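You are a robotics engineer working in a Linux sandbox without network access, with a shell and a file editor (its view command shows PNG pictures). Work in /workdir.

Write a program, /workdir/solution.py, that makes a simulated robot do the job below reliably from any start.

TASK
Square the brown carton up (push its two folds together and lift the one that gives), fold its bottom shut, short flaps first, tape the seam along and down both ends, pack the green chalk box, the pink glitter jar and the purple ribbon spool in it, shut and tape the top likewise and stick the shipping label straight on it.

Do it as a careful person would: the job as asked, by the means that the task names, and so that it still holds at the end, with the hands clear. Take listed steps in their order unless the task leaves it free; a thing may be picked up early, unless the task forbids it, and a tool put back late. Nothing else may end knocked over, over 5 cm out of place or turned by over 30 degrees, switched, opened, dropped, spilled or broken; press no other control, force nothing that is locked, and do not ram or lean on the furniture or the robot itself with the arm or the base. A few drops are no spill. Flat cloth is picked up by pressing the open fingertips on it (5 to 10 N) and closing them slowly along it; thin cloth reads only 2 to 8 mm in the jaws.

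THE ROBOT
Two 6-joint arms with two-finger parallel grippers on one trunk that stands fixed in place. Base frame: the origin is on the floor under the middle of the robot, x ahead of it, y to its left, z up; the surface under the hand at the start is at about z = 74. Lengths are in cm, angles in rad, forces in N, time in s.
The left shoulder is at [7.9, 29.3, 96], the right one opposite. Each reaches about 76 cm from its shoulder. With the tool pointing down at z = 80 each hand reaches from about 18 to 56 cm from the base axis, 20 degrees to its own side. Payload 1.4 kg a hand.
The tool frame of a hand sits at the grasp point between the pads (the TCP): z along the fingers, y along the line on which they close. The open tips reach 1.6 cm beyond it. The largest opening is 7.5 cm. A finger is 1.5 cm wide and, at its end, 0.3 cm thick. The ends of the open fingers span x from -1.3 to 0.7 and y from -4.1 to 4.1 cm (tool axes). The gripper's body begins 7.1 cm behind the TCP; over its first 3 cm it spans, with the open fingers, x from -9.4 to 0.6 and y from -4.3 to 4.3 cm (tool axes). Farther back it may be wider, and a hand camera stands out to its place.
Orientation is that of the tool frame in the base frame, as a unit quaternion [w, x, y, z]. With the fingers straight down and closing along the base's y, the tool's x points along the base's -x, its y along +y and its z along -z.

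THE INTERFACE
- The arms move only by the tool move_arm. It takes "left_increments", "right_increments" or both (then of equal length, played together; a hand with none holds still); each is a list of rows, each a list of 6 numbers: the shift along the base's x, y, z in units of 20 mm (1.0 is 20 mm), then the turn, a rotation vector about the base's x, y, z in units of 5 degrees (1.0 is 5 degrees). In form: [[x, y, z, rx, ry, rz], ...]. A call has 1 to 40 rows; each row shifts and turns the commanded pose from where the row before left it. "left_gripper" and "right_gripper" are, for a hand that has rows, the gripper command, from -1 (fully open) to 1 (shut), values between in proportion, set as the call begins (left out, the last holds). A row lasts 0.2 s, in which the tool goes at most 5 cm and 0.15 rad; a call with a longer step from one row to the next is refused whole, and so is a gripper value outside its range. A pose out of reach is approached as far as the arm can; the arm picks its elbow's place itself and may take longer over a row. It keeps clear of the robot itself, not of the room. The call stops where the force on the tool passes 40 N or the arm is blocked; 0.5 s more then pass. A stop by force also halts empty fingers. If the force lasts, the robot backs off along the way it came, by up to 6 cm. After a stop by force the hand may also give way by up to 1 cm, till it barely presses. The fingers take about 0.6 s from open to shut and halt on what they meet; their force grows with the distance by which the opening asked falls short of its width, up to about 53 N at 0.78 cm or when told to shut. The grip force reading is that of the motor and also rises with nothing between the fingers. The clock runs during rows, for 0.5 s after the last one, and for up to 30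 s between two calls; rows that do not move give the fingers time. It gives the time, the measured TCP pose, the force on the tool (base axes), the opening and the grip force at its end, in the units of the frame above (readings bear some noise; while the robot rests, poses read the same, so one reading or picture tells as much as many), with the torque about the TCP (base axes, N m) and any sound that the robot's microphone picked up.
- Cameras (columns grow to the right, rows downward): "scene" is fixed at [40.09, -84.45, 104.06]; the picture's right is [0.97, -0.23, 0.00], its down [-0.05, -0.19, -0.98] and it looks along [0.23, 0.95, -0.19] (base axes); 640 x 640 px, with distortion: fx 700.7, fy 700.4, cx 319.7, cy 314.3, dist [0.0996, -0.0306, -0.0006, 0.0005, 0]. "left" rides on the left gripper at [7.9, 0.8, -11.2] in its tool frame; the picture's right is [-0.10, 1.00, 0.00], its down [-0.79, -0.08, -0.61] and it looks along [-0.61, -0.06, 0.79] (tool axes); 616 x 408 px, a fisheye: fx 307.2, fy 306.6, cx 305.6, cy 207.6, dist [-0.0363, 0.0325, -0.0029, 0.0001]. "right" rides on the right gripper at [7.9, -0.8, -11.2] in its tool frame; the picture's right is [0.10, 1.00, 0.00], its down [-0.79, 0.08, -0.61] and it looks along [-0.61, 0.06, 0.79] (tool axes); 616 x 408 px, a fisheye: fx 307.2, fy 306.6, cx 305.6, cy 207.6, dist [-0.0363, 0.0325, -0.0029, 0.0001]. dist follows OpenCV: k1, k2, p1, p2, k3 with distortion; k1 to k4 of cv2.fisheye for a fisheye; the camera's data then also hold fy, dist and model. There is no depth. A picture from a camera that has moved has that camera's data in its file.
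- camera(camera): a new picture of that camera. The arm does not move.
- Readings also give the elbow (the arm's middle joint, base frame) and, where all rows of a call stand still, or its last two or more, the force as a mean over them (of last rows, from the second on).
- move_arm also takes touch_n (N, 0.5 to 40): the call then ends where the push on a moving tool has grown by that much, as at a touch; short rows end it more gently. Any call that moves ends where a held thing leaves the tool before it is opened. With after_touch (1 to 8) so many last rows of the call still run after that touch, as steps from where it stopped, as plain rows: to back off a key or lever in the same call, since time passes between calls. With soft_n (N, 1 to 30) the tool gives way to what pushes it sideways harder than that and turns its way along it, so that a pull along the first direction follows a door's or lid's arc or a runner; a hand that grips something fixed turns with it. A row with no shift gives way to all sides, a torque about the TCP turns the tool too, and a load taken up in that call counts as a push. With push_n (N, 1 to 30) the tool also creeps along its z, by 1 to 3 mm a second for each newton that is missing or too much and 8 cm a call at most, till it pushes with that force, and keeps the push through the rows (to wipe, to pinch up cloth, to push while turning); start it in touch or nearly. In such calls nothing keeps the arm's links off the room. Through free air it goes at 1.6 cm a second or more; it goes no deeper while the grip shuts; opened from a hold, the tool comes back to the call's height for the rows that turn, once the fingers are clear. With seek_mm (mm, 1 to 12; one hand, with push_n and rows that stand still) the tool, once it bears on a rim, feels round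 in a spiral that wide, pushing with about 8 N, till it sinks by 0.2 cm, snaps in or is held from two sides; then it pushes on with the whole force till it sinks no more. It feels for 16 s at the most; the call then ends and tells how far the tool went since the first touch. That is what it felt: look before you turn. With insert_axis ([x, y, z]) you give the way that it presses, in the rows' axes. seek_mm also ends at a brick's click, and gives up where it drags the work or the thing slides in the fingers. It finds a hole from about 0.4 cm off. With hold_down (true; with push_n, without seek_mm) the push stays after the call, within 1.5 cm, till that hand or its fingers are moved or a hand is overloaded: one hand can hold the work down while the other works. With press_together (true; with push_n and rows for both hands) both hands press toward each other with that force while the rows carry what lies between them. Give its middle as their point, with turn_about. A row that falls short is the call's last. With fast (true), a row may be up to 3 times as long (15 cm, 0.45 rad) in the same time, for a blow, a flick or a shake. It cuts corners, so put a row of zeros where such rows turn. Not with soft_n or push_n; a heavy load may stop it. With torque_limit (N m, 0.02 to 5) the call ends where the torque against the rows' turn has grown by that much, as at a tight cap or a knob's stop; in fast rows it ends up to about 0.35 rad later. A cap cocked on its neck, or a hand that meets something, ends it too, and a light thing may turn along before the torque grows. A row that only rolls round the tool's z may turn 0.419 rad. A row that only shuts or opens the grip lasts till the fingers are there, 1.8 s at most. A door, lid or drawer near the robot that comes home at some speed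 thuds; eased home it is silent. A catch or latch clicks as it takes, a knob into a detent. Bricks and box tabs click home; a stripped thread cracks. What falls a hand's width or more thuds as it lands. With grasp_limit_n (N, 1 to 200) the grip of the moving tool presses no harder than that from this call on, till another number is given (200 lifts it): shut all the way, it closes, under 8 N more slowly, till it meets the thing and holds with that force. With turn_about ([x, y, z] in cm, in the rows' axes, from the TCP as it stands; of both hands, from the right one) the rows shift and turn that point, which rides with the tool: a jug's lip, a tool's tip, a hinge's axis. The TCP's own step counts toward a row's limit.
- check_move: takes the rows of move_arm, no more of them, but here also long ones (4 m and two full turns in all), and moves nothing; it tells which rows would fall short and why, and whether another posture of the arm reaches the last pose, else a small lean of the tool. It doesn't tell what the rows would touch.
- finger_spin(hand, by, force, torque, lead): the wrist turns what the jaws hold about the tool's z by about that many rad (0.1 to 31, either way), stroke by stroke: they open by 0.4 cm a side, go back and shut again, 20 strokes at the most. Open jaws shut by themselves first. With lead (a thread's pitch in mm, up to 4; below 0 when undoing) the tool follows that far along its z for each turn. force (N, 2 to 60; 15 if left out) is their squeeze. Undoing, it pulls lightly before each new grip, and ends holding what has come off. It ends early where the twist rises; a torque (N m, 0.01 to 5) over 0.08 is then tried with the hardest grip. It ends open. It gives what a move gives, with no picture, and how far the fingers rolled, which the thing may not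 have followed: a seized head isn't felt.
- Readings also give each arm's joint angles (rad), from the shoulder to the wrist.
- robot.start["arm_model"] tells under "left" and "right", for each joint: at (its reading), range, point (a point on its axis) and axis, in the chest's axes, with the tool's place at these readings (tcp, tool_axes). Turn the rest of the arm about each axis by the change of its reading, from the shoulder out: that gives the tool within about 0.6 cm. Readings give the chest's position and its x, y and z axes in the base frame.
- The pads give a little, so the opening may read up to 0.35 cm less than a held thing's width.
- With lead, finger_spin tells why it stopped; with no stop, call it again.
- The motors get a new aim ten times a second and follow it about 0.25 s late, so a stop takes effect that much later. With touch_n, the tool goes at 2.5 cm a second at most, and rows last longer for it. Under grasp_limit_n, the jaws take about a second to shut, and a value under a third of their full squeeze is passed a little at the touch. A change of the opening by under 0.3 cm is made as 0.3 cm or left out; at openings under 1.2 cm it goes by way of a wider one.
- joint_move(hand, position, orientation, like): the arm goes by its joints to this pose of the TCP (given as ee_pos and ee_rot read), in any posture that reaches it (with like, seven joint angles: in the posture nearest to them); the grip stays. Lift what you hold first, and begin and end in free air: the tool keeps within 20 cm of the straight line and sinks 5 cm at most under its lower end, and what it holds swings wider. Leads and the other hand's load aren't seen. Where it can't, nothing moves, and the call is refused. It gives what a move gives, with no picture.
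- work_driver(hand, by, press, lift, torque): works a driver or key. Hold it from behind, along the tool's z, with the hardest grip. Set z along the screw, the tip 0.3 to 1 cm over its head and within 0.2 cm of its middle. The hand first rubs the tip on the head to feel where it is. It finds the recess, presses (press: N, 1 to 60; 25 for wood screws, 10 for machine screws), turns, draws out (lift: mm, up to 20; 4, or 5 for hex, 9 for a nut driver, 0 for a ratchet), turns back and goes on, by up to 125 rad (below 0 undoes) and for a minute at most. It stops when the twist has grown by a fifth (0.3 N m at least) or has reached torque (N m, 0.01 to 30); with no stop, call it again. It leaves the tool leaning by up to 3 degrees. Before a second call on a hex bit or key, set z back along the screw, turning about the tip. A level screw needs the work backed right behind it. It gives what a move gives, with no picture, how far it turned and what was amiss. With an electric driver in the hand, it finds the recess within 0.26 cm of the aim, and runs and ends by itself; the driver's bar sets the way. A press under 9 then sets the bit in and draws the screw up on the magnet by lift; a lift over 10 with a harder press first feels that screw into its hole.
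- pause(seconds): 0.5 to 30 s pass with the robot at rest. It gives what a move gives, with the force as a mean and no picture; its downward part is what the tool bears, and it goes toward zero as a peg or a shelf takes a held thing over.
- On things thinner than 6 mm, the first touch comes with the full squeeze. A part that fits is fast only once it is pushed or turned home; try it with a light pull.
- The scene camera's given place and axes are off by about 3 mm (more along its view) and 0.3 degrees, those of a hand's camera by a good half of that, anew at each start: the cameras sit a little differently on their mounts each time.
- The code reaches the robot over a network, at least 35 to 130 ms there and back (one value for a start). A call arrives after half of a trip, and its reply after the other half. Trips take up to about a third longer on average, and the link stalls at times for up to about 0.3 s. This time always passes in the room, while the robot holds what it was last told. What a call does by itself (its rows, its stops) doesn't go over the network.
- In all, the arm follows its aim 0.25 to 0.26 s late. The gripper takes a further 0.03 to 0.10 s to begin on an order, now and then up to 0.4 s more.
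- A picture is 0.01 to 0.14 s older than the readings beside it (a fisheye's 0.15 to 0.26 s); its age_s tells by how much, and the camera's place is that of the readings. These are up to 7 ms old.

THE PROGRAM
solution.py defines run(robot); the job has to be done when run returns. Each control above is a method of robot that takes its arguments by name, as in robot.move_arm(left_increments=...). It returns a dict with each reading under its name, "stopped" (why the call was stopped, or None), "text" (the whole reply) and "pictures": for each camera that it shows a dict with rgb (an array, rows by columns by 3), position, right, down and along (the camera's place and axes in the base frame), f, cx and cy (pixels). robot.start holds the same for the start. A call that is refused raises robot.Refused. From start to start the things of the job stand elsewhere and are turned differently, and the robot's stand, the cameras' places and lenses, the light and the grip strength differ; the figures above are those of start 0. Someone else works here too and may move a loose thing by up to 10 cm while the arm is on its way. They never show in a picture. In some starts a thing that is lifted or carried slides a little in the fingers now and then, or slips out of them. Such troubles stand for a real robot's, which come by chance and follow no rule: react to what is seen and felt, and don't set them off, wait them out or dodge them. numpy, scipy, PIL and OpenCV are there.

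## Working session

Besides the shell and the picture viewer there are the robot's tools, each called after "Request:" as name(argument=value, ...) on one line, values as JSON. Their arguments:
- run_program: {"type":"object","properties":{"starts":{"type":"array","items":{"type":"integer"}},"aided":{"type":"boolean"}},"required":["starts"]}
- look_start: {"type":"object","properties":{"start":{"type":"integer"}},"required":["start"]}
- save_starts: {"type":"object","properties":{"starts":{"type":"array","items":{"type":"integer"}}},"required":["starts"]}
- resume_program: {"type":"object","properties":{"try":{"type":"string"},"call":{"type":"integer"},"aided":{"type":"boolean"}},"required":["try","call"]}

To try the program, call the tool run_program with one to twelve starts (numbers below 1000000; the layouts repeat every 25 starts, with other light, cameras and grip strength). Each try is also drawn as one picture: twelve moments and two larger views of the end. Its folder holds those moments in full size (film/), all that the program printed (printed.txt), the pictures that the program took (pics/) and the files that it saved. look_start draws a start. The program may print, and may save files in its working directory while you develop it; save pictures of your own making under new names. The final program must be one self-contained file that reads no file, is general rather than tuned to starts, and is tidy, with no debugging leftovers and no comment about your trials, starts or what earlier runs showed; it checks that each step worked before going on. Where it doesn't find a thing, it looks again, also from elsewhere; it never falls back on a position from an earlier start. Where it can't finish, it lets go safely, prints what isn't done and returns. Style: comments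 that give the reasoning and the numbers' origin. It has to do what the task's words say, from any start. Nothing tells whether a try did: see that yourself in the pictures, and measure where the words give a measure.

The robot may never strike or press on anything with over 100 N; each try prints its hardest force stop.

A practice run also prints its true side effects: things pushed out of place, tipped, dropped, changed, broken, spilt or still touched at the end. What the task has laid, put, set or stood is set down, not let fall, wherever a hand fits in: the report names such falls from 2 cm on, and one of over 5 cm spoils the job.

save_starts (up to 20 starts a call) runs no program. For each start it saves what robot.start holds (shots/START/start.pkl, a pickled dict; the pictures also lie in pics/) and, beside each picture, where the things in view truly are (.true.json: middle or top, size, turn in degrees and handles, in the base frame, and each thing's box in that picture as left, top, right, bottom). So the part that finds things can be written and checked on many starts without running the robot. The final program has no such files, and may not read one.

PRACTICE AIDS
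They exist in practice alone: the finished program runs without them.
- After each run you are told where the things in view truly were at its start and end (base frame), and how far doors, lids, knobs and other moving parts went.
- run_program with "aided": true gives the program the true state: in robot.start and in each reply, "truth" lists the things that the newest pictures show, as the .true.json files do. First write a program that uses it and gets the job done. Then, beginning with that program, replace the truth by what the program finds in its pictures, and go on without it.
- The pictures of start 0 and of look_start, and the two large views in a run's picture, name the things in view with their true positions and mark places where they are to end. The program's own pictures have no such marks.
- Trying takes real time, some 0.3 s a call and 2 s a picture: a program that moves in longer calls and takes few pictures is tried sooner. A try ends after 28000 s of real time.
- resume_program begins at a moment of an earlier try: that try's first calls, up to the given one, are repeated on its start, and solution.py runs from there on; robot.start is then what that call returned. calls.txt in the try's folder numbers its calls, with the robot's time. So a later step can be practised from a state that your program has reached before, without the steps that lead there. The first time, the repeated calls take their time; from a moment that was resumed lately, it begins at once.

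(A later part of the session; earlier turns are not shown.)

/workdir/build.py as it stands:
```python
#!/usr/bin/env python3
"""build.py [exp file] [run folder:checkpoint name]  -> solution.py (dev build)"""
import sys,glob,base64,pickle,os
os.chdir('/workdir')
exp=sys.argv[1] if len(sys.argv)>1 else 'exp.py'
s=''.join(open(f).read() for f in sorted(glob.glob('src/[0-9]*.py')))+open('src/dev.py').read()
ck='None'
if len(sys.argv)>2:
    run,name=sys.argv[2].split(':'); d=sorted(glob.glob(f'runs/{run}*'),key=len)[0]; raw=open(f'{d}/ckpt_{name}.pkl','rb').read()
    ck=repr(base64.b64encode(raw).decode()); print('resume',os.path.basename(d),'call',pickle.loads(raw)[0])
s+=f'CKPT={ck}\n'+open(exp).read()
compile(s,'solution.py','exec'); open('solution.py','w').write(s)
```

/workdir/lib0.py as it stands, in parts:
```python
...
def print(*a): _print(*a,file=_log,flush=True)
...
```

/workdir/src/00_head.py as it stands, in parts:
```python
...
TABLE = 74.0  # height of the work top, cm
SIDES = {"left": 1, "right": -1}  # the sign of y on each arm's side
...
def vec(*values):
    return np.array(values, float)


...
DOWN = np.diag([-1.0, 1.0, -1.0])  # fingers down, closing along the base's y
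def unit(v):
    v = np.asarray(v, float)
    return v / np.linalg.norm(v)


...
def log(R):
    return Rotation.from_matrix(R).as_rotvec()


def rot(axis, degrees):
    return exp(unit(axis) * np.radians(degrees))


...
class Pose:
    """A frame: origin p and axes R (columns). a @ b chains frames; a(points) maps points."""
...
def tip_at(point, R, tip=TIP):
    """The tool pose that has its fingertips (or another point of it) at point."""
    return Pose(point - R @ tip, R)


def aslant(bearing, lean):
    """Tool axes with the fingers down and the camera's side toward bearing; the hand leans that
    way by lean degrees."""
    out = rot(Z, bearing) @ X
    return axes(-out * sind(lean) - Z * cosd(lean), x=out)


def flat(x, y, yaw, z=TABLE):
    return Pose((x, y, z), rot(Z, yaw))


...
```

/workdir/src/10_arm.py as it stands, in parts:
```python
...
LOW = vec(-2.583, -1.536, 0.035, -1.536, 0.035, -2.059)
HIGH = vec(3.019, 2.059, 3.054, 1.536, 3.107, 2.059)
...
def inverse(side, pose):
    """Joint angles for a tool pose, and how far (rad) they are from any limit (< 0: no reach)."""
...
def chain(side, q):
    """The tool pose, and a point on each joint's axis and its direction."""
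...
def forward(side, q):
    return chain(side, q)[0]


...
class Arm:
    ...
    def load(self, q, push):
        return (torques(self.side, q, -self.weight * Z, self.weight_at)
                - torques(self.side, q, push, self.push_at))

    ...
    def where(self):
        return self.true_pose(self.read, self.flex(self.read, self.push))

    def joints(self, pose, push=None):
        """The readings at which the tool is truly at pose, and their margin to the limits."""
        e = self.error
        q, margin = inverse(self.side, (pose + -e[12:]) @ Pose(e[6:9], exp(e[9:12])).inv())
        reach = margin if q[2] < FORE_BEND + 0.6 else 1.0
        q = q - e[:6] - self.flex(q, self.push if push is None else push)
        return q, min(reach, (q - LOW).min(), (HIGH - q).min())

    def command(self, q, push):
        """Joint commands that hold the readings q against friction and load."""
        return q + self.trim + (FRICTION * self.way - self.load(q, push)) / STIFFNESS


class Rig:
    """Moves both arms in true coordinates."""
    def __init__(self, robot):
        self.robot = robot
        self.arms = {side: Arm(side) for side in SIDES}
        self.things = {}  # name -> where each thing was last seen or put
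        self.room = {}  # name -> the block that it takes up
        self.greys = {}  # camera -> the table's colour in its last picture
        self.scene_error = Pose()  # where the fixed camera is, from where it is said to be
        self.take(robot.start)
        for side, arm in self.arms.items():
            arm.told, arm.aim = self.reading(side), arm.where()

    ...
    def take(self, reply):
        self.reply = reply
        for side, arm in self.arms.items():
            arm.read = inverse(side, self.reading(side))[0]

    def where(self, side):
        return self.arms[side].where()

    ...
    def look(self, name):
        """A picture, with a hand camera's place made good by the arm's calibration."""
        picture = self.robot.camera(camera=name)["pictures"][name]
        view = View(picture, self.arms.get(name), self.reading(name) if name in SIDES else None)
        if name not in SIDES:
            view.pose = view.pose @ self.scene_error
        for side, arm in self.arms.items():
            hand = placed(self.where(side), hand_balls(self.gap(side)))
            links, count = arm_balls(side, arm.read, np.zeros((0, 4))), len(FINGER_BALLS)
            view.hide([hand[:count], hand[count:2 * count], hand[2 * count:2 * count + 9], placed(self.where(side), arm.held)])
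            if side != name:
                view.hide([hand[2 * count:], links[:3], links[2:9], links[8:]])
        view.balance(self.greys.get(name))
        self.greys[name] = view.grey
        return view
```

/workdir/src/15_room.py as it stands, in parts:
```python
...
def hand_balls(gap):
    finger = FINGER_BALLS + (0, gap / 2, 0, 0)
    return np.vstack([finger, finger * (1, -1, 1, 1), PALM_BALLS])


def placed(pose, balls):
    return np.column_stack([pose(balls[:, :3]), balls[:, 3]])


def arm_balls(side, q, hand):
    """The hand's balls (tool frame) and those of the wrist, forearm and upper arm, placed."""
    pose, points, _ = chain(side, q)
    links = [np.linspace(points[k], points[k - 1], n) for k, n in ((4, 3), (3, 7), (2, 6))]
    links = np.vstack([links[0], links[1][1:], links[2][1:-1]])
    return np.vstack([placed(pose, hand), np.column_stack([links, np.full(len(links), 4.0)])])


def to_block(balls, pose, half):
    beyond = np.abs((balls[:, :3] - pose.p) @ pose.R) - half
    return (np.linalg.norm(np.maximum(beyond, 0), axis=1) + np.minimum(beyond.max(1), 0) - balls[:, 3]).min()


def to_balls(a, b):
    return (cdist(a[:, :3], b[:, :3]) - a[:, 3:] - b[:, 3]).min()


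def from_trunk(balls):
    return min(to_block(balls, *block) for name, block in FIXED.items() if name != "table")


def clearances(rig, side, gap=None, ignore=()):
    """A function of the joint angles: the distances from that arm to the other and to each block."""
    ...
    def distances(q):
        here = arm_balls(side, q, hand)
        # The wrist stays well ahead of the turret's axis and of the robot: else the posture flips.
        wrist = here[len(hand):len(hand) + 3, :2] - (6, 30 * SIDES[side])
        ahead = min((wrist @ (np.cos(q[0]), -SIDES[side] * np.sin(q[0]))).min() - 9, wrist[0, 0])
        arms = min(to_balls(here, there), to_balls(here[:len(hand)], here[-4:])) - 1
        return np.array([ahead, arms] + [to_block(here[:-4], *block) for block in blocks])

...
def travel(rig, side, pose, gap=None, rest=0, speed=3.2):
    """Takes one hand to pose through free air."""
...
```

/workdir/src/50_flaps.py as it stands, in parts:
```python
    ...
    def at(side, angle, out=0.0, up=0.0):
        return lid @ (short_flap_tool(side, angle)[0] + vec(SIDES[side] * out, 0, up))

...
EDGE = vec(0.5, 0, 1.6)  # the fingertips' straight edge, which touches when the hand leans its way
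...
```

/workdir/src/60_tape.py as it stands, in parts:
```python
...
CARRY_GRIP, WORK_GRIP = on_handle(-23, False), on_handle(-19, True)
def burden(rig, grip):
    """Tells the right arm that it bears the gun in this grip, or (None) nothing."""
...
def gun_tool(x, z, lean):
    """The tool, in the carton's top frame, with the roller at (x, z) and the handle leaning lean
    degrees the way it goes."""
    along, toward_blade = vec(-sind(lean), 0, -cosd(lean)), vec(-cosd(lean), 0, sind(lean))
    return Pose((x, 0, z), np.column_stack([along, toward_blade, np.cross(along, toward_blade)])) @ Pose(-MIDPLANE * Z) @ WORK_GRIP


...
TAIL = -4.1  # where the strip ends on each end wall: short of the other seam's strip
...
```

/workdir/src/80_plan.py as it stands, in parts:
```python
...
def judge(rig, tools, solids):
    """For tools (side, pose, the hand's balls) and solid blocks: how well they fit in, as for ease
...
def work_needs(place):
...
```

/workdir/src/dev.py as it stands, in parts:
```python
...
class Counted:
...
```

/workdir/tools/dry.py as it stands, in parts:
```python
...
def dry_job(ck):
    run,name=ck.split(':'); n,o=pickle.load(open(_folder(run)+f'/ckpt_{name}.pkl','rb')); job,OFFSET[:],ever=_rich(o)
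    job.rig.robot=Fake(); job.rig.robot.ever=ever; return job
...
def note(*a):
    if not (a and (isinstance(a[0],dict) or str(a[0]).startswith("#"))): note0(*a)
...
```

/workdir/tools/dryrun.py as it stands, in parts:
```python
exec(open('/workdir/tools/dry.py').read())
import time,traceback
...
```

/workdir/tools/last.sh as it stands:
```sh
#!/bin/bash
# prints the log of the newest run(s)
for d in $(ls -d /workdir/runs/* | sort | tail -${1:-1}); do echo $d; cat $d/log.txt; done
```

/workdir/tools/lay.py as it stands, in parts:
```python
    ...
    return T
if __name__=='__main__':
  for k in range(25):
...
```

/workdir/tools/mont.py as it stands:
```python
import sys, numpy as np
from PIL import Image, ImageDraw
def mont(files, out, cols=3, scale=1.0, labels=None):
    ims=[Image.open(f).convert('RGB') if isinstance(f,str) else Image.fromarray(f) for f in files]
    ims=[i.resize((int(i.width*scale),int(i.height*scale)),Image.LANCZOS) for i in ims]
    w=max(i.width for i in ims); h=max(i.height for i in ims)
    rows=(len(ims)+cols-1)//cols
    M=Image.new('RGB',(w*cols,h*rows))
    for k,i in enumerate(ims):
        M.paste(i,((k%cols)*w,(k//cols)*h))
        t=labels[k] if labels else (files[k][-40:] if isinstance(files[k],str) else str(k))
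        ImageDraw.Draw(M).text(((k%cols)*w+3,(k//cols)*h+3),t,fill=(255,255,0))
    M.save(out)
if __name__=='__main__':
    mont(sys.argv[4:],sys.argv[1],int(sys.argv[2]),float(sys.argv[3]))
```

```bash
cd /workdir; cat > /tmp/t7.py <<'E'
exec(open('/workdir/tools/dev.py').read())
import re,collections
out=pickle.load(open('/workdir/runs/069_start0/cm.pkl','rb'))
names=['fing']*20+['palm']*9+['motor']*3+['rack','stalk','stalk','stalk','cam']+['wrist']*3+['fore']*6+['upper']*4
def dist(q):
    a,b=(arm_balls(s,q[s],hand_balls(7.5)) for s in SIDES); D=cdist(a[:,:3],b[:,:3])-a[:,3:]-b[:,3]; i,j=np.unravel_index(D.argmin(),D.shape)
    return D.min(),tuple(sorted((names[i],names[j])))
R=collections.defaultdict(list); data=[]
for Q,t in out:
    m=[(int(a),b) for a,b in re.findall(r'\(row (\d+): ([^;]*)',t)]
    if not m: R['free'].append(dist(Q[-1])[0]); data+= [(q,0) for q in Q[8:]]; continue
    r,why=min(m)
    if 'other arm' in why and r>8: d,p=dist(Q[r-1]); R[p].append(d); data+=[(q,0) for q in Q[8:r-1]]+[(Q[r-1],1)]
    else: R[why[:30]+str(r>8)].append(r)
for p,v in sorted(R.items(),key=lambda x:-len(x[1])): print(p,len(v),np.percentile(v,[0,25,50,75,100]))
pickle.dump(data,open('/tmp/cm_data.pkl','wb'))
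E
python3 /tmp/t7.py
```

```text
free 165 [-4.  -3.3 -3.2 -3.1 -3. ]
('fing', 'wrist') 25 [-1.1 -0.6  0.1  0.6  2. ]
('fing', 'fing') 20 [-2.4 -1.6 -1.1  0.4  4.7]
('fing', 'palm') 16 [-2.7 -2.1 -1.7 -0.9  2.9]
('fing', 'motor') 14 [-3.2 -2.6 -1.9 -0.6  1.2]
('cam', 'fing') 3 [-2.1 -1.8 -1.4 -0.9 -0.3]
('palm', 'wrist') 3 [-0.9 -0.7 -0.4  0.9  2.2]
('palm', 'palm') 3 [-2.9 -1.8 -0.7 -0.7 -0.7]
('fing', 'stalk') 2 [-0.9 -0.8 -0.6 -0.5 -0.3]
('wrist', 'wrist') 2 [3.  3.4 3.9 4.3 4.8]
('fing', 'fore') 2 [-1.3 -1.2 -1.2 -1.2 -1.2]
('cam', 'cam') 1 [0.4 0.4 0.4 0.4 0.4]
the arm would meet the other aFalse 1 [8. 8. 8. 8. 8.]
('cam', 'wrist') 1 [-0.6 -0.6 -0.6 -0.6 -0.6]
('cam', 'palm') 1 [-3.1 -3.1 -3.1 -3.1 -3.1]
('palm', 'rack') 1 [-2.7 -2.7 -2.7 -2.7 -2.7]
```

```bash
cd /workdir; cat > /tmp/t8.py <<'E'
exec(open('/workdir/tools/dev.py').read())
data=pickle.load(open('/tmp/cm_data.pkl','rb'))
keep=[i for i,(q,l) in enumerate(data) if l or i+1==len(data) or data[i+1][1] or i%6==0]; data=[data[i] for i in keep]
L=np.array([l for _,l in data]); print(len(L),L.sum())
F={s:[chain(s,q[s]) for q,_ in data] for s in SIDES}
P={s:np.array([f[1] for f in F[s]]) for s in SIDES}; TP={s:np.array([f[0].p for f in F[s]]) for s in SIDES}; TR={s:np.array([f[0].R for f in F[s]]) for s in SIDES}
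def pts(s,u):
    tool=lambda x,z: TP[s]+TR[s]@vec(x,0,z); seg=lambda a,b,n:[a+(b-a)*t for t in np.linspace(0,1,n)]
    A=seg(P[s][:,2],P[s][:,3],9)+seg(P[s][:,3],P[s][:,4],4)+seg(P[s][:,4],tool(u[3],u[4]),9)
    r=[u[0]]*9+[u[1]]*4+list(np.linspace(u[2],u[5],9))
    return np.stack(A,1),np.array(r)
def dist(u):
    (a,r),(b,_)=pts('left',u),pts('right',u)
    return (np.linalg.norm(a[:,:,None]-b[:,None],axis=3)-r[:,None]-r).reshape(len(a),-1).min(1)
def loss(u):
    d=dist(u); return (np.maximum(0,np.where(L==1,d,-d)+0.05)**1.0*np.where(L==1,2,1)).sum()
best=None
for u0 in ([5,5,5,0,0,3],[5,5,4,-4.4,-3,4],[5,6,5,0,-2,5]):
    r=minimize(loss,np.array(u0,float),method='Powell',options={'maxfev':1500}); d=dist(r.x); print(np.round(r.x,2).tolist(),round(r.fun,1),np.percentile(d[L==1],[0,10,50,90,100]),np.percentile(d[L==0],[0,1,5]))
E
python3 /tmp/t8.py
```

```text
1285 94
[-10.09, -55.13, 5.57, -5.33, -4.01, 2.16] 650.6 [-2.7 -0.   1.8  3.4 11.3] [-6.7 -4.3 -1.9]
[0.25, -3.33, 5.53, -5.22, -4.47, 2.37] 642.2 [-2.6 -0.   1.8  3.5  7. ] [-6.7 -4.3 -1.8]
[5.38, -5.33, -4.72, -4.41, -10.31, 5.1] 659.1 [-3.3 -0.4  2.   3.9  6. ] [-5.8 -3.7 -1.7]
```

```bash
cd /workdir; cat > exp.py <<'E'
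def experiment(robot):
    rig=Rig(Counted(robot)); rnd=np.random.default_rng(1); out=[]
    rig.room = {"unseen": (Pose((60, 0, TABLE)), vec(40, 99, 8)), "far side": (Pose((83, 0, TABLE)), vec(20, 99, 28))}
    def rows(side,qs):
        P=[rig.arms[side].told]+[forward(side,q) for q in qs]
        return [np.r_[(b.p-a.p)/2,np.degrees(log(b.R@a.R.T))/5].tolist() for a,b in zip(P,P[1:])]
    def dist(q):
        return to_balls(arm_balls('left',q['left'],hand_balls(7.5)),arm_balls('right',q['right'],hand_balls(7.5)))
    def sample(s,lo):
        while True:
            q=rnd.uniform((lo,-0.2,0.7,-1.3,0.3,-1.8),(1.3,1.3,2.2,1.3,2.8,1.8)); p,pts,_=chain(s,q)
            B=arm_balls(s,q,hand_balls(7.5))
            if p.p[0]>20 and 80<p.p[2]<125 and from_trunk(B[:-4])>5 and np.degrees(np.linalg.norm(log(p.R@DOWN.T)))<120: return q
    travel(rig,'right',Pose((33,-35,103),rot(Y,-30)@DOWN))
    for n in range(12):
        while True:
            ql=sample('left',0.5)
            if clearances(rig,'left')(ql).min()>7: break
        travel(rig,'left',forward('left',ql),rest=2); ql=rig.arms['left'].read.copy(); qr=inverse('right',rig.arms['right'].told)[0]; k=0
        while k<32:
            q1=sample('right',0); at=lambda t:{'left':ql,'right':qr+t*(q1-qr)}
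            T=np.linspace(0,1,41); D=np.array([dist(at(t)) for t in T])
            if D.min()>-3: continue
            i1=np.argmax(D<-3); i0=max(np.nonzero(D[:i1]>7)[0],default=0)
            if i0<2: continue
            ts=np.r_[np.linspace(0,T[i0],6)[1:],np.linspace(T[i0],T[i1],36)[1:]]; k+=1
            try: r=robot.check_move(right_increments=rows('right',[at(t)['right'] for t in ts]))
            except robot.Refused as e: note('ref',e); continue
            out.append(([at(t) for t in ts],r['text']))
        pickle.dump(out,open('cm.pkl','wb'))
E
./build.py; sed -i 's/069_start0/070_start0/; s/Q\[8:/Q[5:/g; s/r>8/r>5/g' /tmp/t7.py
```

```text
(no output)
```

Request:
run_program(starts=[0], aided=true)

```text
start 0: the program ran to its end; ended at 108 s after 397 calls; force stops 0; side effects: none; picture: runs/070_start0/film.png
truly, at the start (base frame, cm): brown carton middle [55.9, -9.8, 74.2], turned -179.0 degrees; green chalk box middle [38.4, 12.1, 75.2], turned -21.0 degrees; brown carton inside top [55.8, -5.4, 81.3], turned -179.0 degrees; pink glitter jar middle [42.3, 25.2, 75.8], turned -174.0 degrees; purple ribbon spool middle [49.7, 12.1, 75.4], turned 71.0 degrees; shipping label middle [58.8, 17.5, 81.5], turned -90.0 degrees; brown carton right wall middle [38.9, -10.3, 74.4], turned to 2.0 degrees (shut 90.0, open 0.0); brown carton back wall middle [41.9, -10.2, 75.1], turned to 178.0 degrees (shut 90.0, open 0.0); brown carton right top flap middle [39.1, -18.5, 74.4], turned to -0.0 degrees (shut 90.0, open 0.0); brown carton right bottom flap middle [38.7, -2.0, 74.4], turned to -0.0 degrees (shut 90.0, open 0.0); brown carton back top flap middle [42.1, -18.8, 75.1], turned to 0.0 degrees (shut 90.0, open 0.0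); brown carton back bottom flap middle [41.7, -1.6, 75.1], turned to 0.0 degrees (shut 90.0, open 0.0); label feeder middle [62.1, 17.5, 77.7], turned -90.0 degrees; brown carton front top flap middle [56.1, -18.5, 74.2], turned to 0.0 degrees (shut 90.0, open 0.0); brown carton front bottom flap middle [55.7, -1.2, 74.2], turned to 0.0 degrees (shut 90.0, open 0.0); brown carton left wall middle [58.9, -9.8, 74.8], turned to 2.0 degrees (shut 90.0, open 0.0)
truly, at the end (base frame, cm): brown carton middle [55.9, -9.8, 74.2], turned -179.0 degrees; green chalk box middle [38.4, 12.1, 75.2], turned -21.0 degrees; brown carton inside top [55.8, -5.4, 81.3], turned -179.0 degrees; pink glitter jar middle [42.3, 25.2, 75.8], turned -174.0 degrees; purple ribbon spool middle [49.7, 12.1, 75.4], turned 71.0 degrees; shipping label middle [58.8, 17.5, 81.5], turned -90.0 degrees; brown carton back top flap middle [42.1, -18.8, 75.1], turned to 0.0 degrees (shut 90.0, open 0.0); brown carton right top flap middle [39.1, -18.5, 74.4], turned to -0.0 degrees (shut 90.0, open 0.0); brown carton back wall middle [41.9, -10.2, 75.1], turned to 178.0 degrees (shut 90.0, open 0.0); brown carton right wall middle [38.9, -10.3, 74.4], turned to 2.0 degrees (shut 90.0, open 0.0); brown carton back bottom flap middle [41.7, -1.6, 75.1], turned to 0.0 degrees (shut 90.0, open 0.0); blue tape gun middle [51.9, -50.1, 76.9], turned 10.0 degrees; brown carton right bottom flap middle [38.7, -2.0, 74.4], turned to -0.0 degrees (shut 90.0, open 0.0); brown carton left wall middle [58.9, -9.8, 74.8], turned to 2.0 degrees (shut 90.0, open 0.0); brown carton front top flap middle [56.1, -18.5, 74.2], turned to 0.0 degrees (shut 90.0, open 0.0); brown carton left top flap middle [59.1, -18.0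, 74.8], turned to 0.0 degrees (shut 90.0, open 0.0)
truly, parts that move: brown carton right wall turns from 90 (shut) to 0 (open) degrees: 2 at the start, 2 to 2 on the way, 2 at the end; brown carton back wall turns from 90 (shut) to 0 (open) degrees: 178 at the start, 178 to 178 on the way, 178 at the end; brown carton right top flap turns from 90 (shut) to 0 (open) degrees: -0 at the start, -0 to -0 on the way, -0 at the end; brown carton right bottom flap turns from 90 (shut) to 0 (open) degrees: -0 at the start, -0 to -0 on the way, -0 at the end; brown carton back top flap turns from 90 (shut) to 0 (open) degrees: 0 at the start, 0 to 0 on the way, 0 at the end; brown carton back bottom flap turns from 90 (shut) to 0 (open) degrees: 0 at the start, 0 to 0 on the way, 0 at the end; brown carton front top flap turns from 90 (shut) to 0 (open) degrees: 0 at the start, 0 to 0 on the way, 0 at the end; brown carton front bottom flap turns from 90 (shut) to 0 (open) degrees: 0 at the start, 0 to 0 on the way, 0 at the end
```

```bash
cd /workdir; tools/last.sh | cut -c1-300 | head -5; python3 /tmp/t7.py; python3 /tmp/t8.py
```

```text
/workdir/runs/070_start0
('fing', 'wrist') 124 [-2.5 -0.8  0.   0.5  2.5]
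('fing', 'motor') 39 [-2.8 -2.3 -1.8 -1.1  0.6]
('fing', 'palm') 37 [-3.  -2.4 -1.6 -1.1  0.3]
free 31 [-3.6 -3.3 -3.1 -3.1 -3. ]
('fing', 'fore') 27 [-2.  -1.3 -0.7 -0.3  0.4]
('fing', 'fing') 22 [-2.5 -1.5 -0.8 -0.5  2. ]
('cam', 'wrist') 15 [-3.1 -1.4 -0.9 -0.2  3.2]
('fing', 'rack') 12 [-3.4 -1.8 -1.3  0.8  3. ]
('palm', 'wrist') 10 [-1.6 -1.1  0.4  1.3  2. ]
('cam', 'palm') 9 [-2.4 -0.4  1.   2.5  5.4]
('wrist', 'wrist') 8 [-1.3 -0.1  0.1  0.8  1.9]
('cam', 'fore') 8 [-0.8 -0.6 -0.4 -0.2  1.1]
('cam', 'fing') 6 [-1.8 -1.6 -1.4 -0.8  3.2]
('cam', 'motor') 5 [-2.6 -1.7 -1.4 -1.3 -0.9]
('motor', 'palm') 5 [-3.1 -3.  -2.9 -2.3 -1.5]
('fore', 'palm') 5 [-0.9 -0.2  1.2  1.4  2.9]
('fore', 'wrist') 5 [3.3 4.  4.3 4.3 5.5]
('palm', 'palm') 4 [-2.9 -2.9 -2.8 -2.7 -2.4]
('fing', 'stalk') 4 [-1.3 -0.9 -0.5 -0.3 -0.3]
('palm', 'rack') 3 [-3.4 -3.3 -3.2 -2.3 -1.3]
('motor', 'wrist') 1 [-0.8 -0.8 -0.8 -0.8 -0.8]
('motor', 'stalk') 1 [-3.4 -3.4 -3.4 -3.4 -3.4]
('rack', 'wrist') 1 [0.3 0.3 0.3 0.3 0.3]
('cam', 'stalk') 1 [2. 2. 2. 2. 2.]
('palm', 'stalk') 1 [-1.3 -1.3 -1.3 -1.3 -1.3]
2218 353
[7.67, -1.41, 6.38, -0.89, -3.28, 2.67] 763.0 [-6.  -2.6 -0.3  1.6  8.2] [-5.7 -4.3 -1.7]
[7.58, 6.51, -9.57, -1.05, -4.41, 3.49] 750.0 [-6.3 -2.3 -0.3  1.7  7.9] [-6.  -3.6 -1.6]
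[7.56, 6.51, -17.21, -1.05, -4.4, 3.49] 750.0 [-6.3 -2.3 -0.3  1.7  7.9] [-6.  -3.6 -1.6]
```

```bash
cd /workdir; cat > /tmp/t8.py <<'E'
exec(open('/workdir/tools/dev.py').read())
data=pickle.load(open('/tmp/cm_data.pkl','rb'))
keep=[i for i,(q,l) in enumerate(data) if l or i+1==len(data) or data[i+1][1]]; data=[data[i] for i in keep]
L=np.array([l for _,l in data]); print(len(L),L.sum())
F={s:[chain(s,q[s]) for q,_ in data] for s in SIDES}
P={s:np.array([f[1] for f in F[s]]) for s in SIDES}; DD={s:np.array([f[2] for f in F[s]]) for s in SIDES}; TP={s:np.array([f[0].p for f in F[s]]) for s in SIDES}; TR={s:np.array([f[0].R for f in F[s]]) for s in SIDES}
H=hand_balls(7.5)
names='fing palm motor cam wrist hub fore off_e off_w m_up m_r w_up h_back'.split()
def pts(s,u):
    g=SIDES[s]; seg=lambda a,b,n:[a+(b-a)*t for t in np.linspace(0,1,n)]
    up=g*DD[s][:,4]; fa=P[s][:,3]-P[s][:,2]; n=np.cross(fa,DD[s][:,2]); n/=np.linalg.norm(n,axis=1)[:,None]
    A=[TP[s]+TR[s]@h[:3] for h in H]; r=list(H[:,3]+np.array([u[0]]*20+[u[1]]*9+[u[2]]*3+[u[1]]+[u[3]]*4))
    A+=seg(P[s][:,3]+u[11]*up,P[s][:,4]+u[11]*up,3); r+=[u[4],(u[4]+u[5])/2,u[5]]
    A+=seg(P[s][:,2]+u[7]*n,P[s][:,3]+u[8]*n,8); r+=[u[6]]*8
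    A+=[P[s][:,4]+u[9]*up+u[12]*TR[s][:,:,2]]; r+=[u[10]]
    return np.stack(A,1),np.array(r)
def dist(u):
    (a,r),(b,_)=pts('left',u),pts('right',u)
    D=np.sqrt(np.maximum(0,(a**2).sum(2)[:,:,None]+(b**2).sum(2)[:,None]-2*a@b.transpose(0,2,1)))
    return (D-r[:,None]-r).reshape(len(a),-1).min(1)
def res(u):
    d=dist(u); return np.r_[np.where(L==1,np.maximum(d,0),np.minimum(d,0)),0.05*(u-u0)]
for u0 in ([-1,-1,0,0,4,4,4,3,0,4,4,0,0],[-1,-1,0,0,4,4,4,-3,0,-4,4,0,0],[-1,-1,0,0,4,4,4,5,0,4,4,2,0]):
    u0=np.array(u0,float); r=least_squares(res,u0,loss='soft_l1',f_scale=0.5,max_nfev=25); d=dist(r.x); print(dict(zip(names,np.round(r.x,1).tolist())),round(r.cost,1),np.percentile(d[L==1],[0,10,50,90,97,100]),np.percentile(d[L==0],[0,1,5]))
E
python3 /tmp/t8.py
```

```text
706 353
{'fing': -0.5, 'palm': -2.4, 'motor': -1.9, 'cam': -1.2, 'wrist': 5.3, 'hub': 3.7, 'fore': 3.6, 'off_e': -0.9, 'off_w': 2.3, 'm_up': 6.1, 'm_r': 3.7, 'w_up': 0.1, 'h_back': -0.0} 20.5 [-1.9 -0.8 -0.2  0.5  1.   2. ] [-1.4 -1.1 -0.6]
{'fing': -0.7, 'palm': -1.3, 'motor': -1.8, 'cam': -0.9, 'wrist': 5.8, 'hub': 4.1, 'fore': 4.0, 'off_e': -1.6, 'off_w': -0.4, 'm_up': -2.0, 'm_r': 3.1, 'w_up': 1.2, 'h_back': 0.8} 58.1 [-2.4 -1.  -0.2  1.1  2.3  4.4] [-2.  -1.5 -1. ]
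{'fing': -0.5, 'palm': -2.4, 'motor': -1.9, 'cam': -1.2, 'wrist': 5.3, 'hub': 3.7, 'fore': 3.6, 'off_e': -0.9, 'off_w': 2.3, 'm_up': 6.1, 'm_r': 3.7, 'w_up': 0.2, 'h_back': 0.1} 20.6 [-1.9 -0.8 -0.2  0.5  1.   2. ] [-1.4 -1.1 -0.6]
```

```bash
cd /workdir; python3 - <<'E'
s=open('src/15_room.py').read()
a=s.index('def arm_balls'); b=s.index('def to_block')
s=s[:a]+'''def arm_balls(side, q, hand):
    """The hand's balls (tool frame), placed, then 4 of the wrist, 6 of the forearm and 4 of the upper
    arm. These are fitted to where check_move says that the arms would meet."""
    pose, (_, shoulder, elbow, wrist, hub, _), directions = chain(side, q)
    motor, end = hub + 6 * SIDES[side] * directions[4], wrist + 2 * unit(np.cross(wrist - elbow, directions[2]))
    links = np.vstack([motor, np.linspace(hub, wrist, 3), np.linspace(end, elbow, 7)[1:], np.linspace(elbow, shoulder, 6)[1:-1]])
    return np.vstack([placed(pose, hand), np.column_stack([links, [3.7, 3.8, 4.4, 5.2] + [3.8] * 10])])


'''+s[b:]
s=s.replace("wrist = here[len(hand):len(hand) + 3, :2]","wrist = here[len(hand) + 1:len(hand) + 4, :2]")
open('src/15_room.py','w').write(s)
s=open('src/10_arm.py').read()
s=s.replace("links[:3], links[2:9], links[8:]","links[:4], links[3:10], links[9:]")
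s=s.replace('''        self.reply = reply
''','''        self.reply = reply
        self.sounds += " ".join(str(text) for name, text in reply.items() if "sound" in name)
''')
s=s.replace('''        self.take(robot.start)
''','''        self.sounds = ""  # all that the microphone has picked up
        self.take(robot.start)
''')
open('src/10_arm.py','w').write(s)
E
grep -n "snd" src/dev.py | head -3; grep -rh "rip" runs/063_start8/printed.txt | head -2
cat > /tmp/t9.py <<'E'
exec(open('/workdir/tools/dry.py').read())
job=dry_job('068_start8:5'); rig=job.rig; rig.sounds=''
for a in rig.arms.values(): a.error=np.zeros(15); a.way=np.zeros(6); a.trim=np.zeros(6)
burden(rig,WORK_GRIP); R,L=rig.arms['right'],rig.arms['left']
def both(arm,pose,push,hand,extra=np.zeros((0,4))):
    q,m=arm.joints(pose,push); qc=arm.command(q,push)
    return np.vstack([arm_balls(arm.side,q,np.vstack([hand,extra])),arm_balls(arm.side,np.clip(qc,LOW,HIGH),hand)]),min(m,(qc-LOW).min(),(HIGH-qc).min())
def gun_sweep(top,rolls):
    B=[both(R,top@gun_tool(*r[:3]),top.R@vec(r[3],0,-r[4]),hand_balls(2.2),R.held) for r in rolls]
    return np.vstack([b for b,_ in B]),min(m for _,m in B)
END=[(-4,1.2,-10,0,5),(2,1.2,20,0,5),(10.5,1.2,55,0,5),(11.5,-2,55,-3,1),(11.5,TAIL,55,-3.5,0),(11.5,TAIL,27,-3.5,0),(15,TAIL,27,0,0),(15.5,3,27,0,0)]
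START=[(-15,TAIL,-10,0,0),(-11.5,TAIL,-10,3.5,0),(-11.5,0,-10,3.5,0),(-4,1.2,-10,0,5)]
def best(top,S,opts,gap,push):
    out=[]
    for key,pose in opts:
        B,m=both(L,top@pose,push,hand_balls(gap))
        if m>0: out.append((min(to_balls(B,S),20*m,2*to_block(B[:10],top+-5*Z,vec(11,8,5)) +99),key,to_balls(B,S),m))
    return max(out,default=(-9,None,0,0))
BR=[((x,b,l),tip_at(vec(x,-5.6,0),aslant(b,l),EDGE)) for x in (-2,2,6) for b in (-90,-70,-50,-30,-10) for l in (30,45,60,68)]
if __name__=='__main__':
  for h in (130,137,144,151):
    for y in (-8,-12,-16,-20):
        row=''
        for x in (43,47,51):
            res=[]
            for z in (17.4,10.55):
                top=flat(x,y,h)+z*Z; S,m=gun_sweep(top,END+START[:0]); m=min(m,gun_sweep(top,START)[1]); res.append((best(top,S,BR,0,-10*Z),m))
            b=min(r[0][0] for r in res); row+=f' | x{x} {b:4.1f} {res[0][0][1]} {res[1][0][1]} mR {min(r[1] for r in res):.2f} all {judge(rig,*work_needs(flat(x,y,h)))[0]:.1f}'.replace(', ',',')
        print(h,y,row)
E
python3 /tmp/t9.py
```

```text
25:        snd = [str(v) for k, v in self.reply.items() if 'sound' in k or 'hear' in k]
26:        if snd and set(snd[0].split(', ')) != {'rip'}: note('  SOUND', self.robot.n, snd)
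130 -8  | x43  2.2 (6,-50,68) (6,-50,68) mR 0.51 all -10.9 | x47  0.8 (6,-50,68) (6,-50,68) mR 0.50 all -10.1 | x51 -0.2 (6,-50,68) (6,-50,68) mR 0.50 all -9.4
130 -12  | x43  2.6 (6,-50,68) (6,-70,60) mR 0.43 all -9.6 | x47  2.2 (6,-50,68) (6,-50,68) mR 0.42 all 0.1 | x51  1.3 (6,-50,68) (6,-50,68) mR 0.41 all -10.2
130 -16  | x43  2.6 (6,-50,68) (6,-70,68) mR 0.36 all -0.8 | x47  2.1 (6,-50,68) (6,-50,68) mR 0.34 all 0.7 | x51  2.2 (6,-50,68) (6,-50,68) mR 0.33 all -11.3
130 -20  | x43  2.5 (-2,-50,68) (-2,-50,68) mR 0.27 all -0.7 | x47  2.1 (6,-50,68) (6,-50,68) mR 0.27 all -9.3 | x51  2.2 (6,-50,68) (6,-50,68) mR 0.26 all -12.8
137 -8  | x43  3.4 (6,-70,68) (6,-70,68) mR 0.41 all -10.8 | x47  2.5 (6,-50,68) (6,-70,68) mR 0.39 all -9.6 | x51  2.1 (6,-50,68) (6,-50,68) mR 0.38 all -10.2
137 -12  | x43  3.4 (6,-70,68) (6,-70,68) mR 0.34 all -9.9 | x47  2.5 (6,-70,68) (6,-70,68) mR 0.31 all 0.0 | x51  2.4 (6,-50,68) (-2,-50,68) mR 0.30 all -9.6
137 -16  | x43  3.5 (6,-70,68) (6,-70,68) mR 0.28 all -9.0 | x47  2.5 (-2,-50,68) (6,-70,68) mR 0.24 all 0.2 | x51  2.0 (6,-50,68) (6,-50,68) mR 0.23 all -9.2
137 -20  | x43  3.5 (6,-70,68) (6,-70,68) mR 0.12 all -1.1 | x47  2.5 (6,-50,68) (6,-70,68) mR 0.17 all 0.3 | x51  2.2 (6,-50,68) (6,-50,68) mR 0.17 all -10.7
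144 -8  | x43  3.5 (6,-70,68) (6,-70,68) mR 0.31 all -11.3 | x47  3.4 (6,-70,68) (6,-70,68) mR 0.28 all -10.0 | x51  3.4 (6,-70,68) (6,-70,68) mR 0.22 all -11.4
144 -12  | x43  3.4 (6,-70,68) (6,-70,68) mR 0.25 all -10.2 | x47  3.3 (6,-70,68) (6,-70,68) mR 0.22 all -9.2 | x51  3.3 (6,-70,68) (6,-70,68) mR 0.16 all -10.8
144 -16  | x43  3.3 (6,-70,68) (6,-70,68) mR 0.11 all -9.2 | x47  3.3 (6,-70,68) (6,-70,68) mR 0.15 all -0.2 | x51  3.3 (6,-70,68) (6,-70,68) mR 0.06 all -12.2
144 -20  | x43  3.3 (6,-70,68) (6,-70,68) mR -0.03 all -9.4 | x47  3.3 (6,-70,68) (6,-70,68) mR 0.01 all -10.5 | x51  2.6 (6,-50,68) (6,-70,68) mR -0.07 all -14.0
151 -8  | x43  3.5 (6,-70,68) (6,-90,68) mR 0.22 all -11.4 | x47  3.2 (6,-70,68) (6,-70,68) mR 0.19 all -10.3 | x51  3.2 (6,-70,68) (6,-70,68) mR -0.09 all -13.5
151 -12  | x43  3.6 (6,-90,68) (6,-90,68) mR 0.10 all -10.2 | x47  3.3 (6,-70,68) (6,-90,60) mR 0.14 all -10.7 | x51  3.2 (6,-70,68) (6,-70,68) mR -0.15 all -14.6
151 -16  | x43  3.6 (6,-90,68) (6,-90,68) mR -0.04 all -9.5 | x47  3.2 (6,-70,68) (6,-70,68) mR -0.01 all -12.3 | x51  3.2 (6,-70,68) (6,-70,68) mR -0.25 all -16.0
151 -20  | x43  3.7 (6,-90,68) (6,-90,68) mR -0.17 all -11.3 | x47  3.4 (6,-70,68) (6,-70,68) mR -0.13 all -14.1 | x51  3.4 (6,-70,68) (6,-70,68) mR -0.40 all -17.7
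```

```bash
cd /workdir; cat > /tmp/t10.py <<'E'
exec(open('/workdir/tools/dry.py').read())
job=dry_job('068_start8:5'); rig=job.rig; rig.sounds=''
for a in rig.arms.values(): a.error=np.zeros(15); a.way=np.zeros(6); a.trim=np.zeros(6)
N=[f'piv{k}{s}{e}{o}' for k in 'TL' for s in 'lr' for e in '01' for o in '03']
for k in 'TU': N+=[f'short{k}{s}{a}' for s in 'lr' for a in (0,150)]+[f'long{k}{g}{a}' for g in 'nf' for a in (0,76)]+['brace'+k,'hold'+k]+[f'gun{k}{i}' for i in range(4)]
N+=['lab3','lab8','thumb']
for h in (125,133,141):
  for y in (-9,-13,-17,-21):
    row=''
    for x in (42,45,48,51):
        T,_=work_needs(flat(x,y,h)); out=[]
        for n,(s,p,hand) in zip(N,T):
            q,m=rig.arms[s].joints(p); t=from_trunk(arm_balls(s,q,hand)[:-4])
            j=np.argmin(np.minimum(q-LOW,HIGH-q)); 
            out.append((min(10*m,t/2),n+(':tr' if t/2<10*m else ':reach' if m<np.minimum(q-LOW,HIGH-q).min()-1e-6 else f':j{j+1}')))
        out.sort(); seen=[]; 
        for v,n in out:
            if v<0.6 and n[:7] not in [m[:7] for _,m in seen]: seen.append((v,n))
        row+=f' | x{x} '+' '.join(f'{n} {v:.1f}' for v,n in seen[:2])
    print(h,y,row)
E
python3 /tmp/t10.py
```

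```text
125 -9  | x42 longUf76:j4 -2.1 lab8:tr -1.0 | x45 longUf76:j4 -1.5 lab8:tr 0.1 | x48 longUf76:j4 -0.7 braceT:reach -0.3 | x51 braceT:reach -3.2 braceU:reach -1.6
125 -13  | x42 longUf76:j4 -0.9 lab8:tr -0.8 | x45 longUf76:j4 -0.3 lab8:tr 0.3 | x48 braceT:reach -1.2 longUf76:j4 0.3 | x51 braceT:reach -4.0 braceU:reach -2.5
125 -17  | x42 lab8:tr -0.6 longUf76:tr -0.2 | x45 braceT:reach 0.3 lab8:tr 0.5 | x48 braceT:reach -2.4 braceU:reach -0.9 | x51 braceT:reach -5.1 braceU:reach -3.7
125 -21  | x42 lab8:tr -0.4 longUf76:tr -0.1 | x45 braceT:reach -1.3 braceU:reach 0.2 | x48 braceT:reach -3.9 braceU:reach -2.5 | x51 braceT:reach -6.6 braceU:reach -5.2
133 -9  | x42 longUn76:j4 -1.6 longUf76:j4 -1.5 | x45 longUf76:j4 -1.0 longUn76:j4 -0.6 | x48 longUf76:j4 -0.4 longUn76:j4 0.3 | x51 shortTr0:reach -0.3 longUf76:j4 0.3
133 -13  | x42 lab8:tr -1.2 longUf76:tr -1.1 | x45 lab8:tr -0.3 longUn76:j4 0.1 | x48  | x51 braceT:reach -0.0 shortTr0:reach 0.3
133 -17  | x42 lab8:tr -1.0 longUf76:tr -0.9 | x45 lab8:tr -0.1 longUf76:tr 0.3 | x48  | x51 braceT:reach -1.3 braceU:reach 0.2
133 -21  | x42 lab8:tr -0.9 longUf76:tr -0.8 | x45 lab8:tr 0.0 longUf76:tr 0.5 | x48 shortTl150:reach -0.5 braceT:reach -0.3 | x51 braceT:reach -2.9 shortTl150:reach -2.4
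141 -9  | x42 longUn76:j4 -2.2 longUf76:tr -1.8 | x45 longUn76:j4 -1.3 lab8:tr -0.8 | x48 longUn76:j4 -0.4 lab8:tr 0.2 | x51 shortTr0:reach -1.7 longUn76:j4 0.5
141 -13  | x42 longUf76:tr -1.6 lab8:tr -1.2 | x45 lab8:tr -0.7 longUn76:j4 -0.4 | x48 lab8:tr 0.4 longUn76:j4 0.4 | x51 shortTr0:reach -1.1 pivLr13:reach -0.3
141 -17  | x42 longUf76:tr -1.5 lab8:tr -1.1 | x45 lab8:tr -0.5 longUf76:tr -0.2 | x48 lab8:tr 0.5 | x51 pivLr13:reach -1.9 pivTr13:reach -1.9
141 -21  | x42 longUf76:tr -1.4 gunU2:tr -1.3 | x45 gunU2:tr -1.2 lab8:tr -0.4 | x48 pivTr13:reach -1.3 pivLr13:reach -1.2 | x51 pivTr13:reach -3.9 pivLr13:reach -3.9
```

```bash
cd /workdir; ls; wc -l src/*; cat build.py; cat tools/exp_all.py
```

```text
build.py
exp.py
lib0.py
old
pics
runs
shots
solution.py
src
start0
tools
view
   131 src/00_head.py
   277 src/10_arm.py
   138 src/15_room.py
   135 src/20_view.py
   114 src/22_fit.py
    91 src/25_shapes.py
   102 src/28_look.py
   131 src/30_calib.py
    94 src/35_carton.py
   143 src/38_square.py
   131 src/40_box.py
    97 src/50_flaps.py
   129 src/60_tape.py
   108 src/70_pack.py
    63 src/75_label.py
   152 src/80_plan.py
   110 src/90_main.py
   116 src/dev.py
  2262 total
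#!/usr/bin/env python3
"""build.py [exp file] [run folder:checkpoint name]  -> solution.py (dev build)"""
import sys,glob,base64,pickle,os
os.chdir('/workdir')
exp=sys.argv[1] if len(sys.argv)>1 else 'exp.py'
s=''.join(open(f).read() for f in sorted(glob.glob('src/[0-9]*.py')))+open('src/dev.py').read()
ck='None'
if len(sys.argv)>2:
    run,name=sys.argv[2].split(':'); d=sorted(glob.glob(f'runs/{run}*'),key=len)[0]; raw=open(f'{d}/ckpt_{name}.pkl','rb').read()
    ck=repr(base64.b64encode(raw).decode()); print('resume',os.path.basename(d),'call',pickle.loads(raw)[0])
s+=f'CKPT={ck}\n'+open(exp).read()
compile(s,'solution.py','exec'); open('solution.py','w').write(s)
def experiment(robot):
    job=Job(Rig(Counted(robot))); steps(job,0,12)
```

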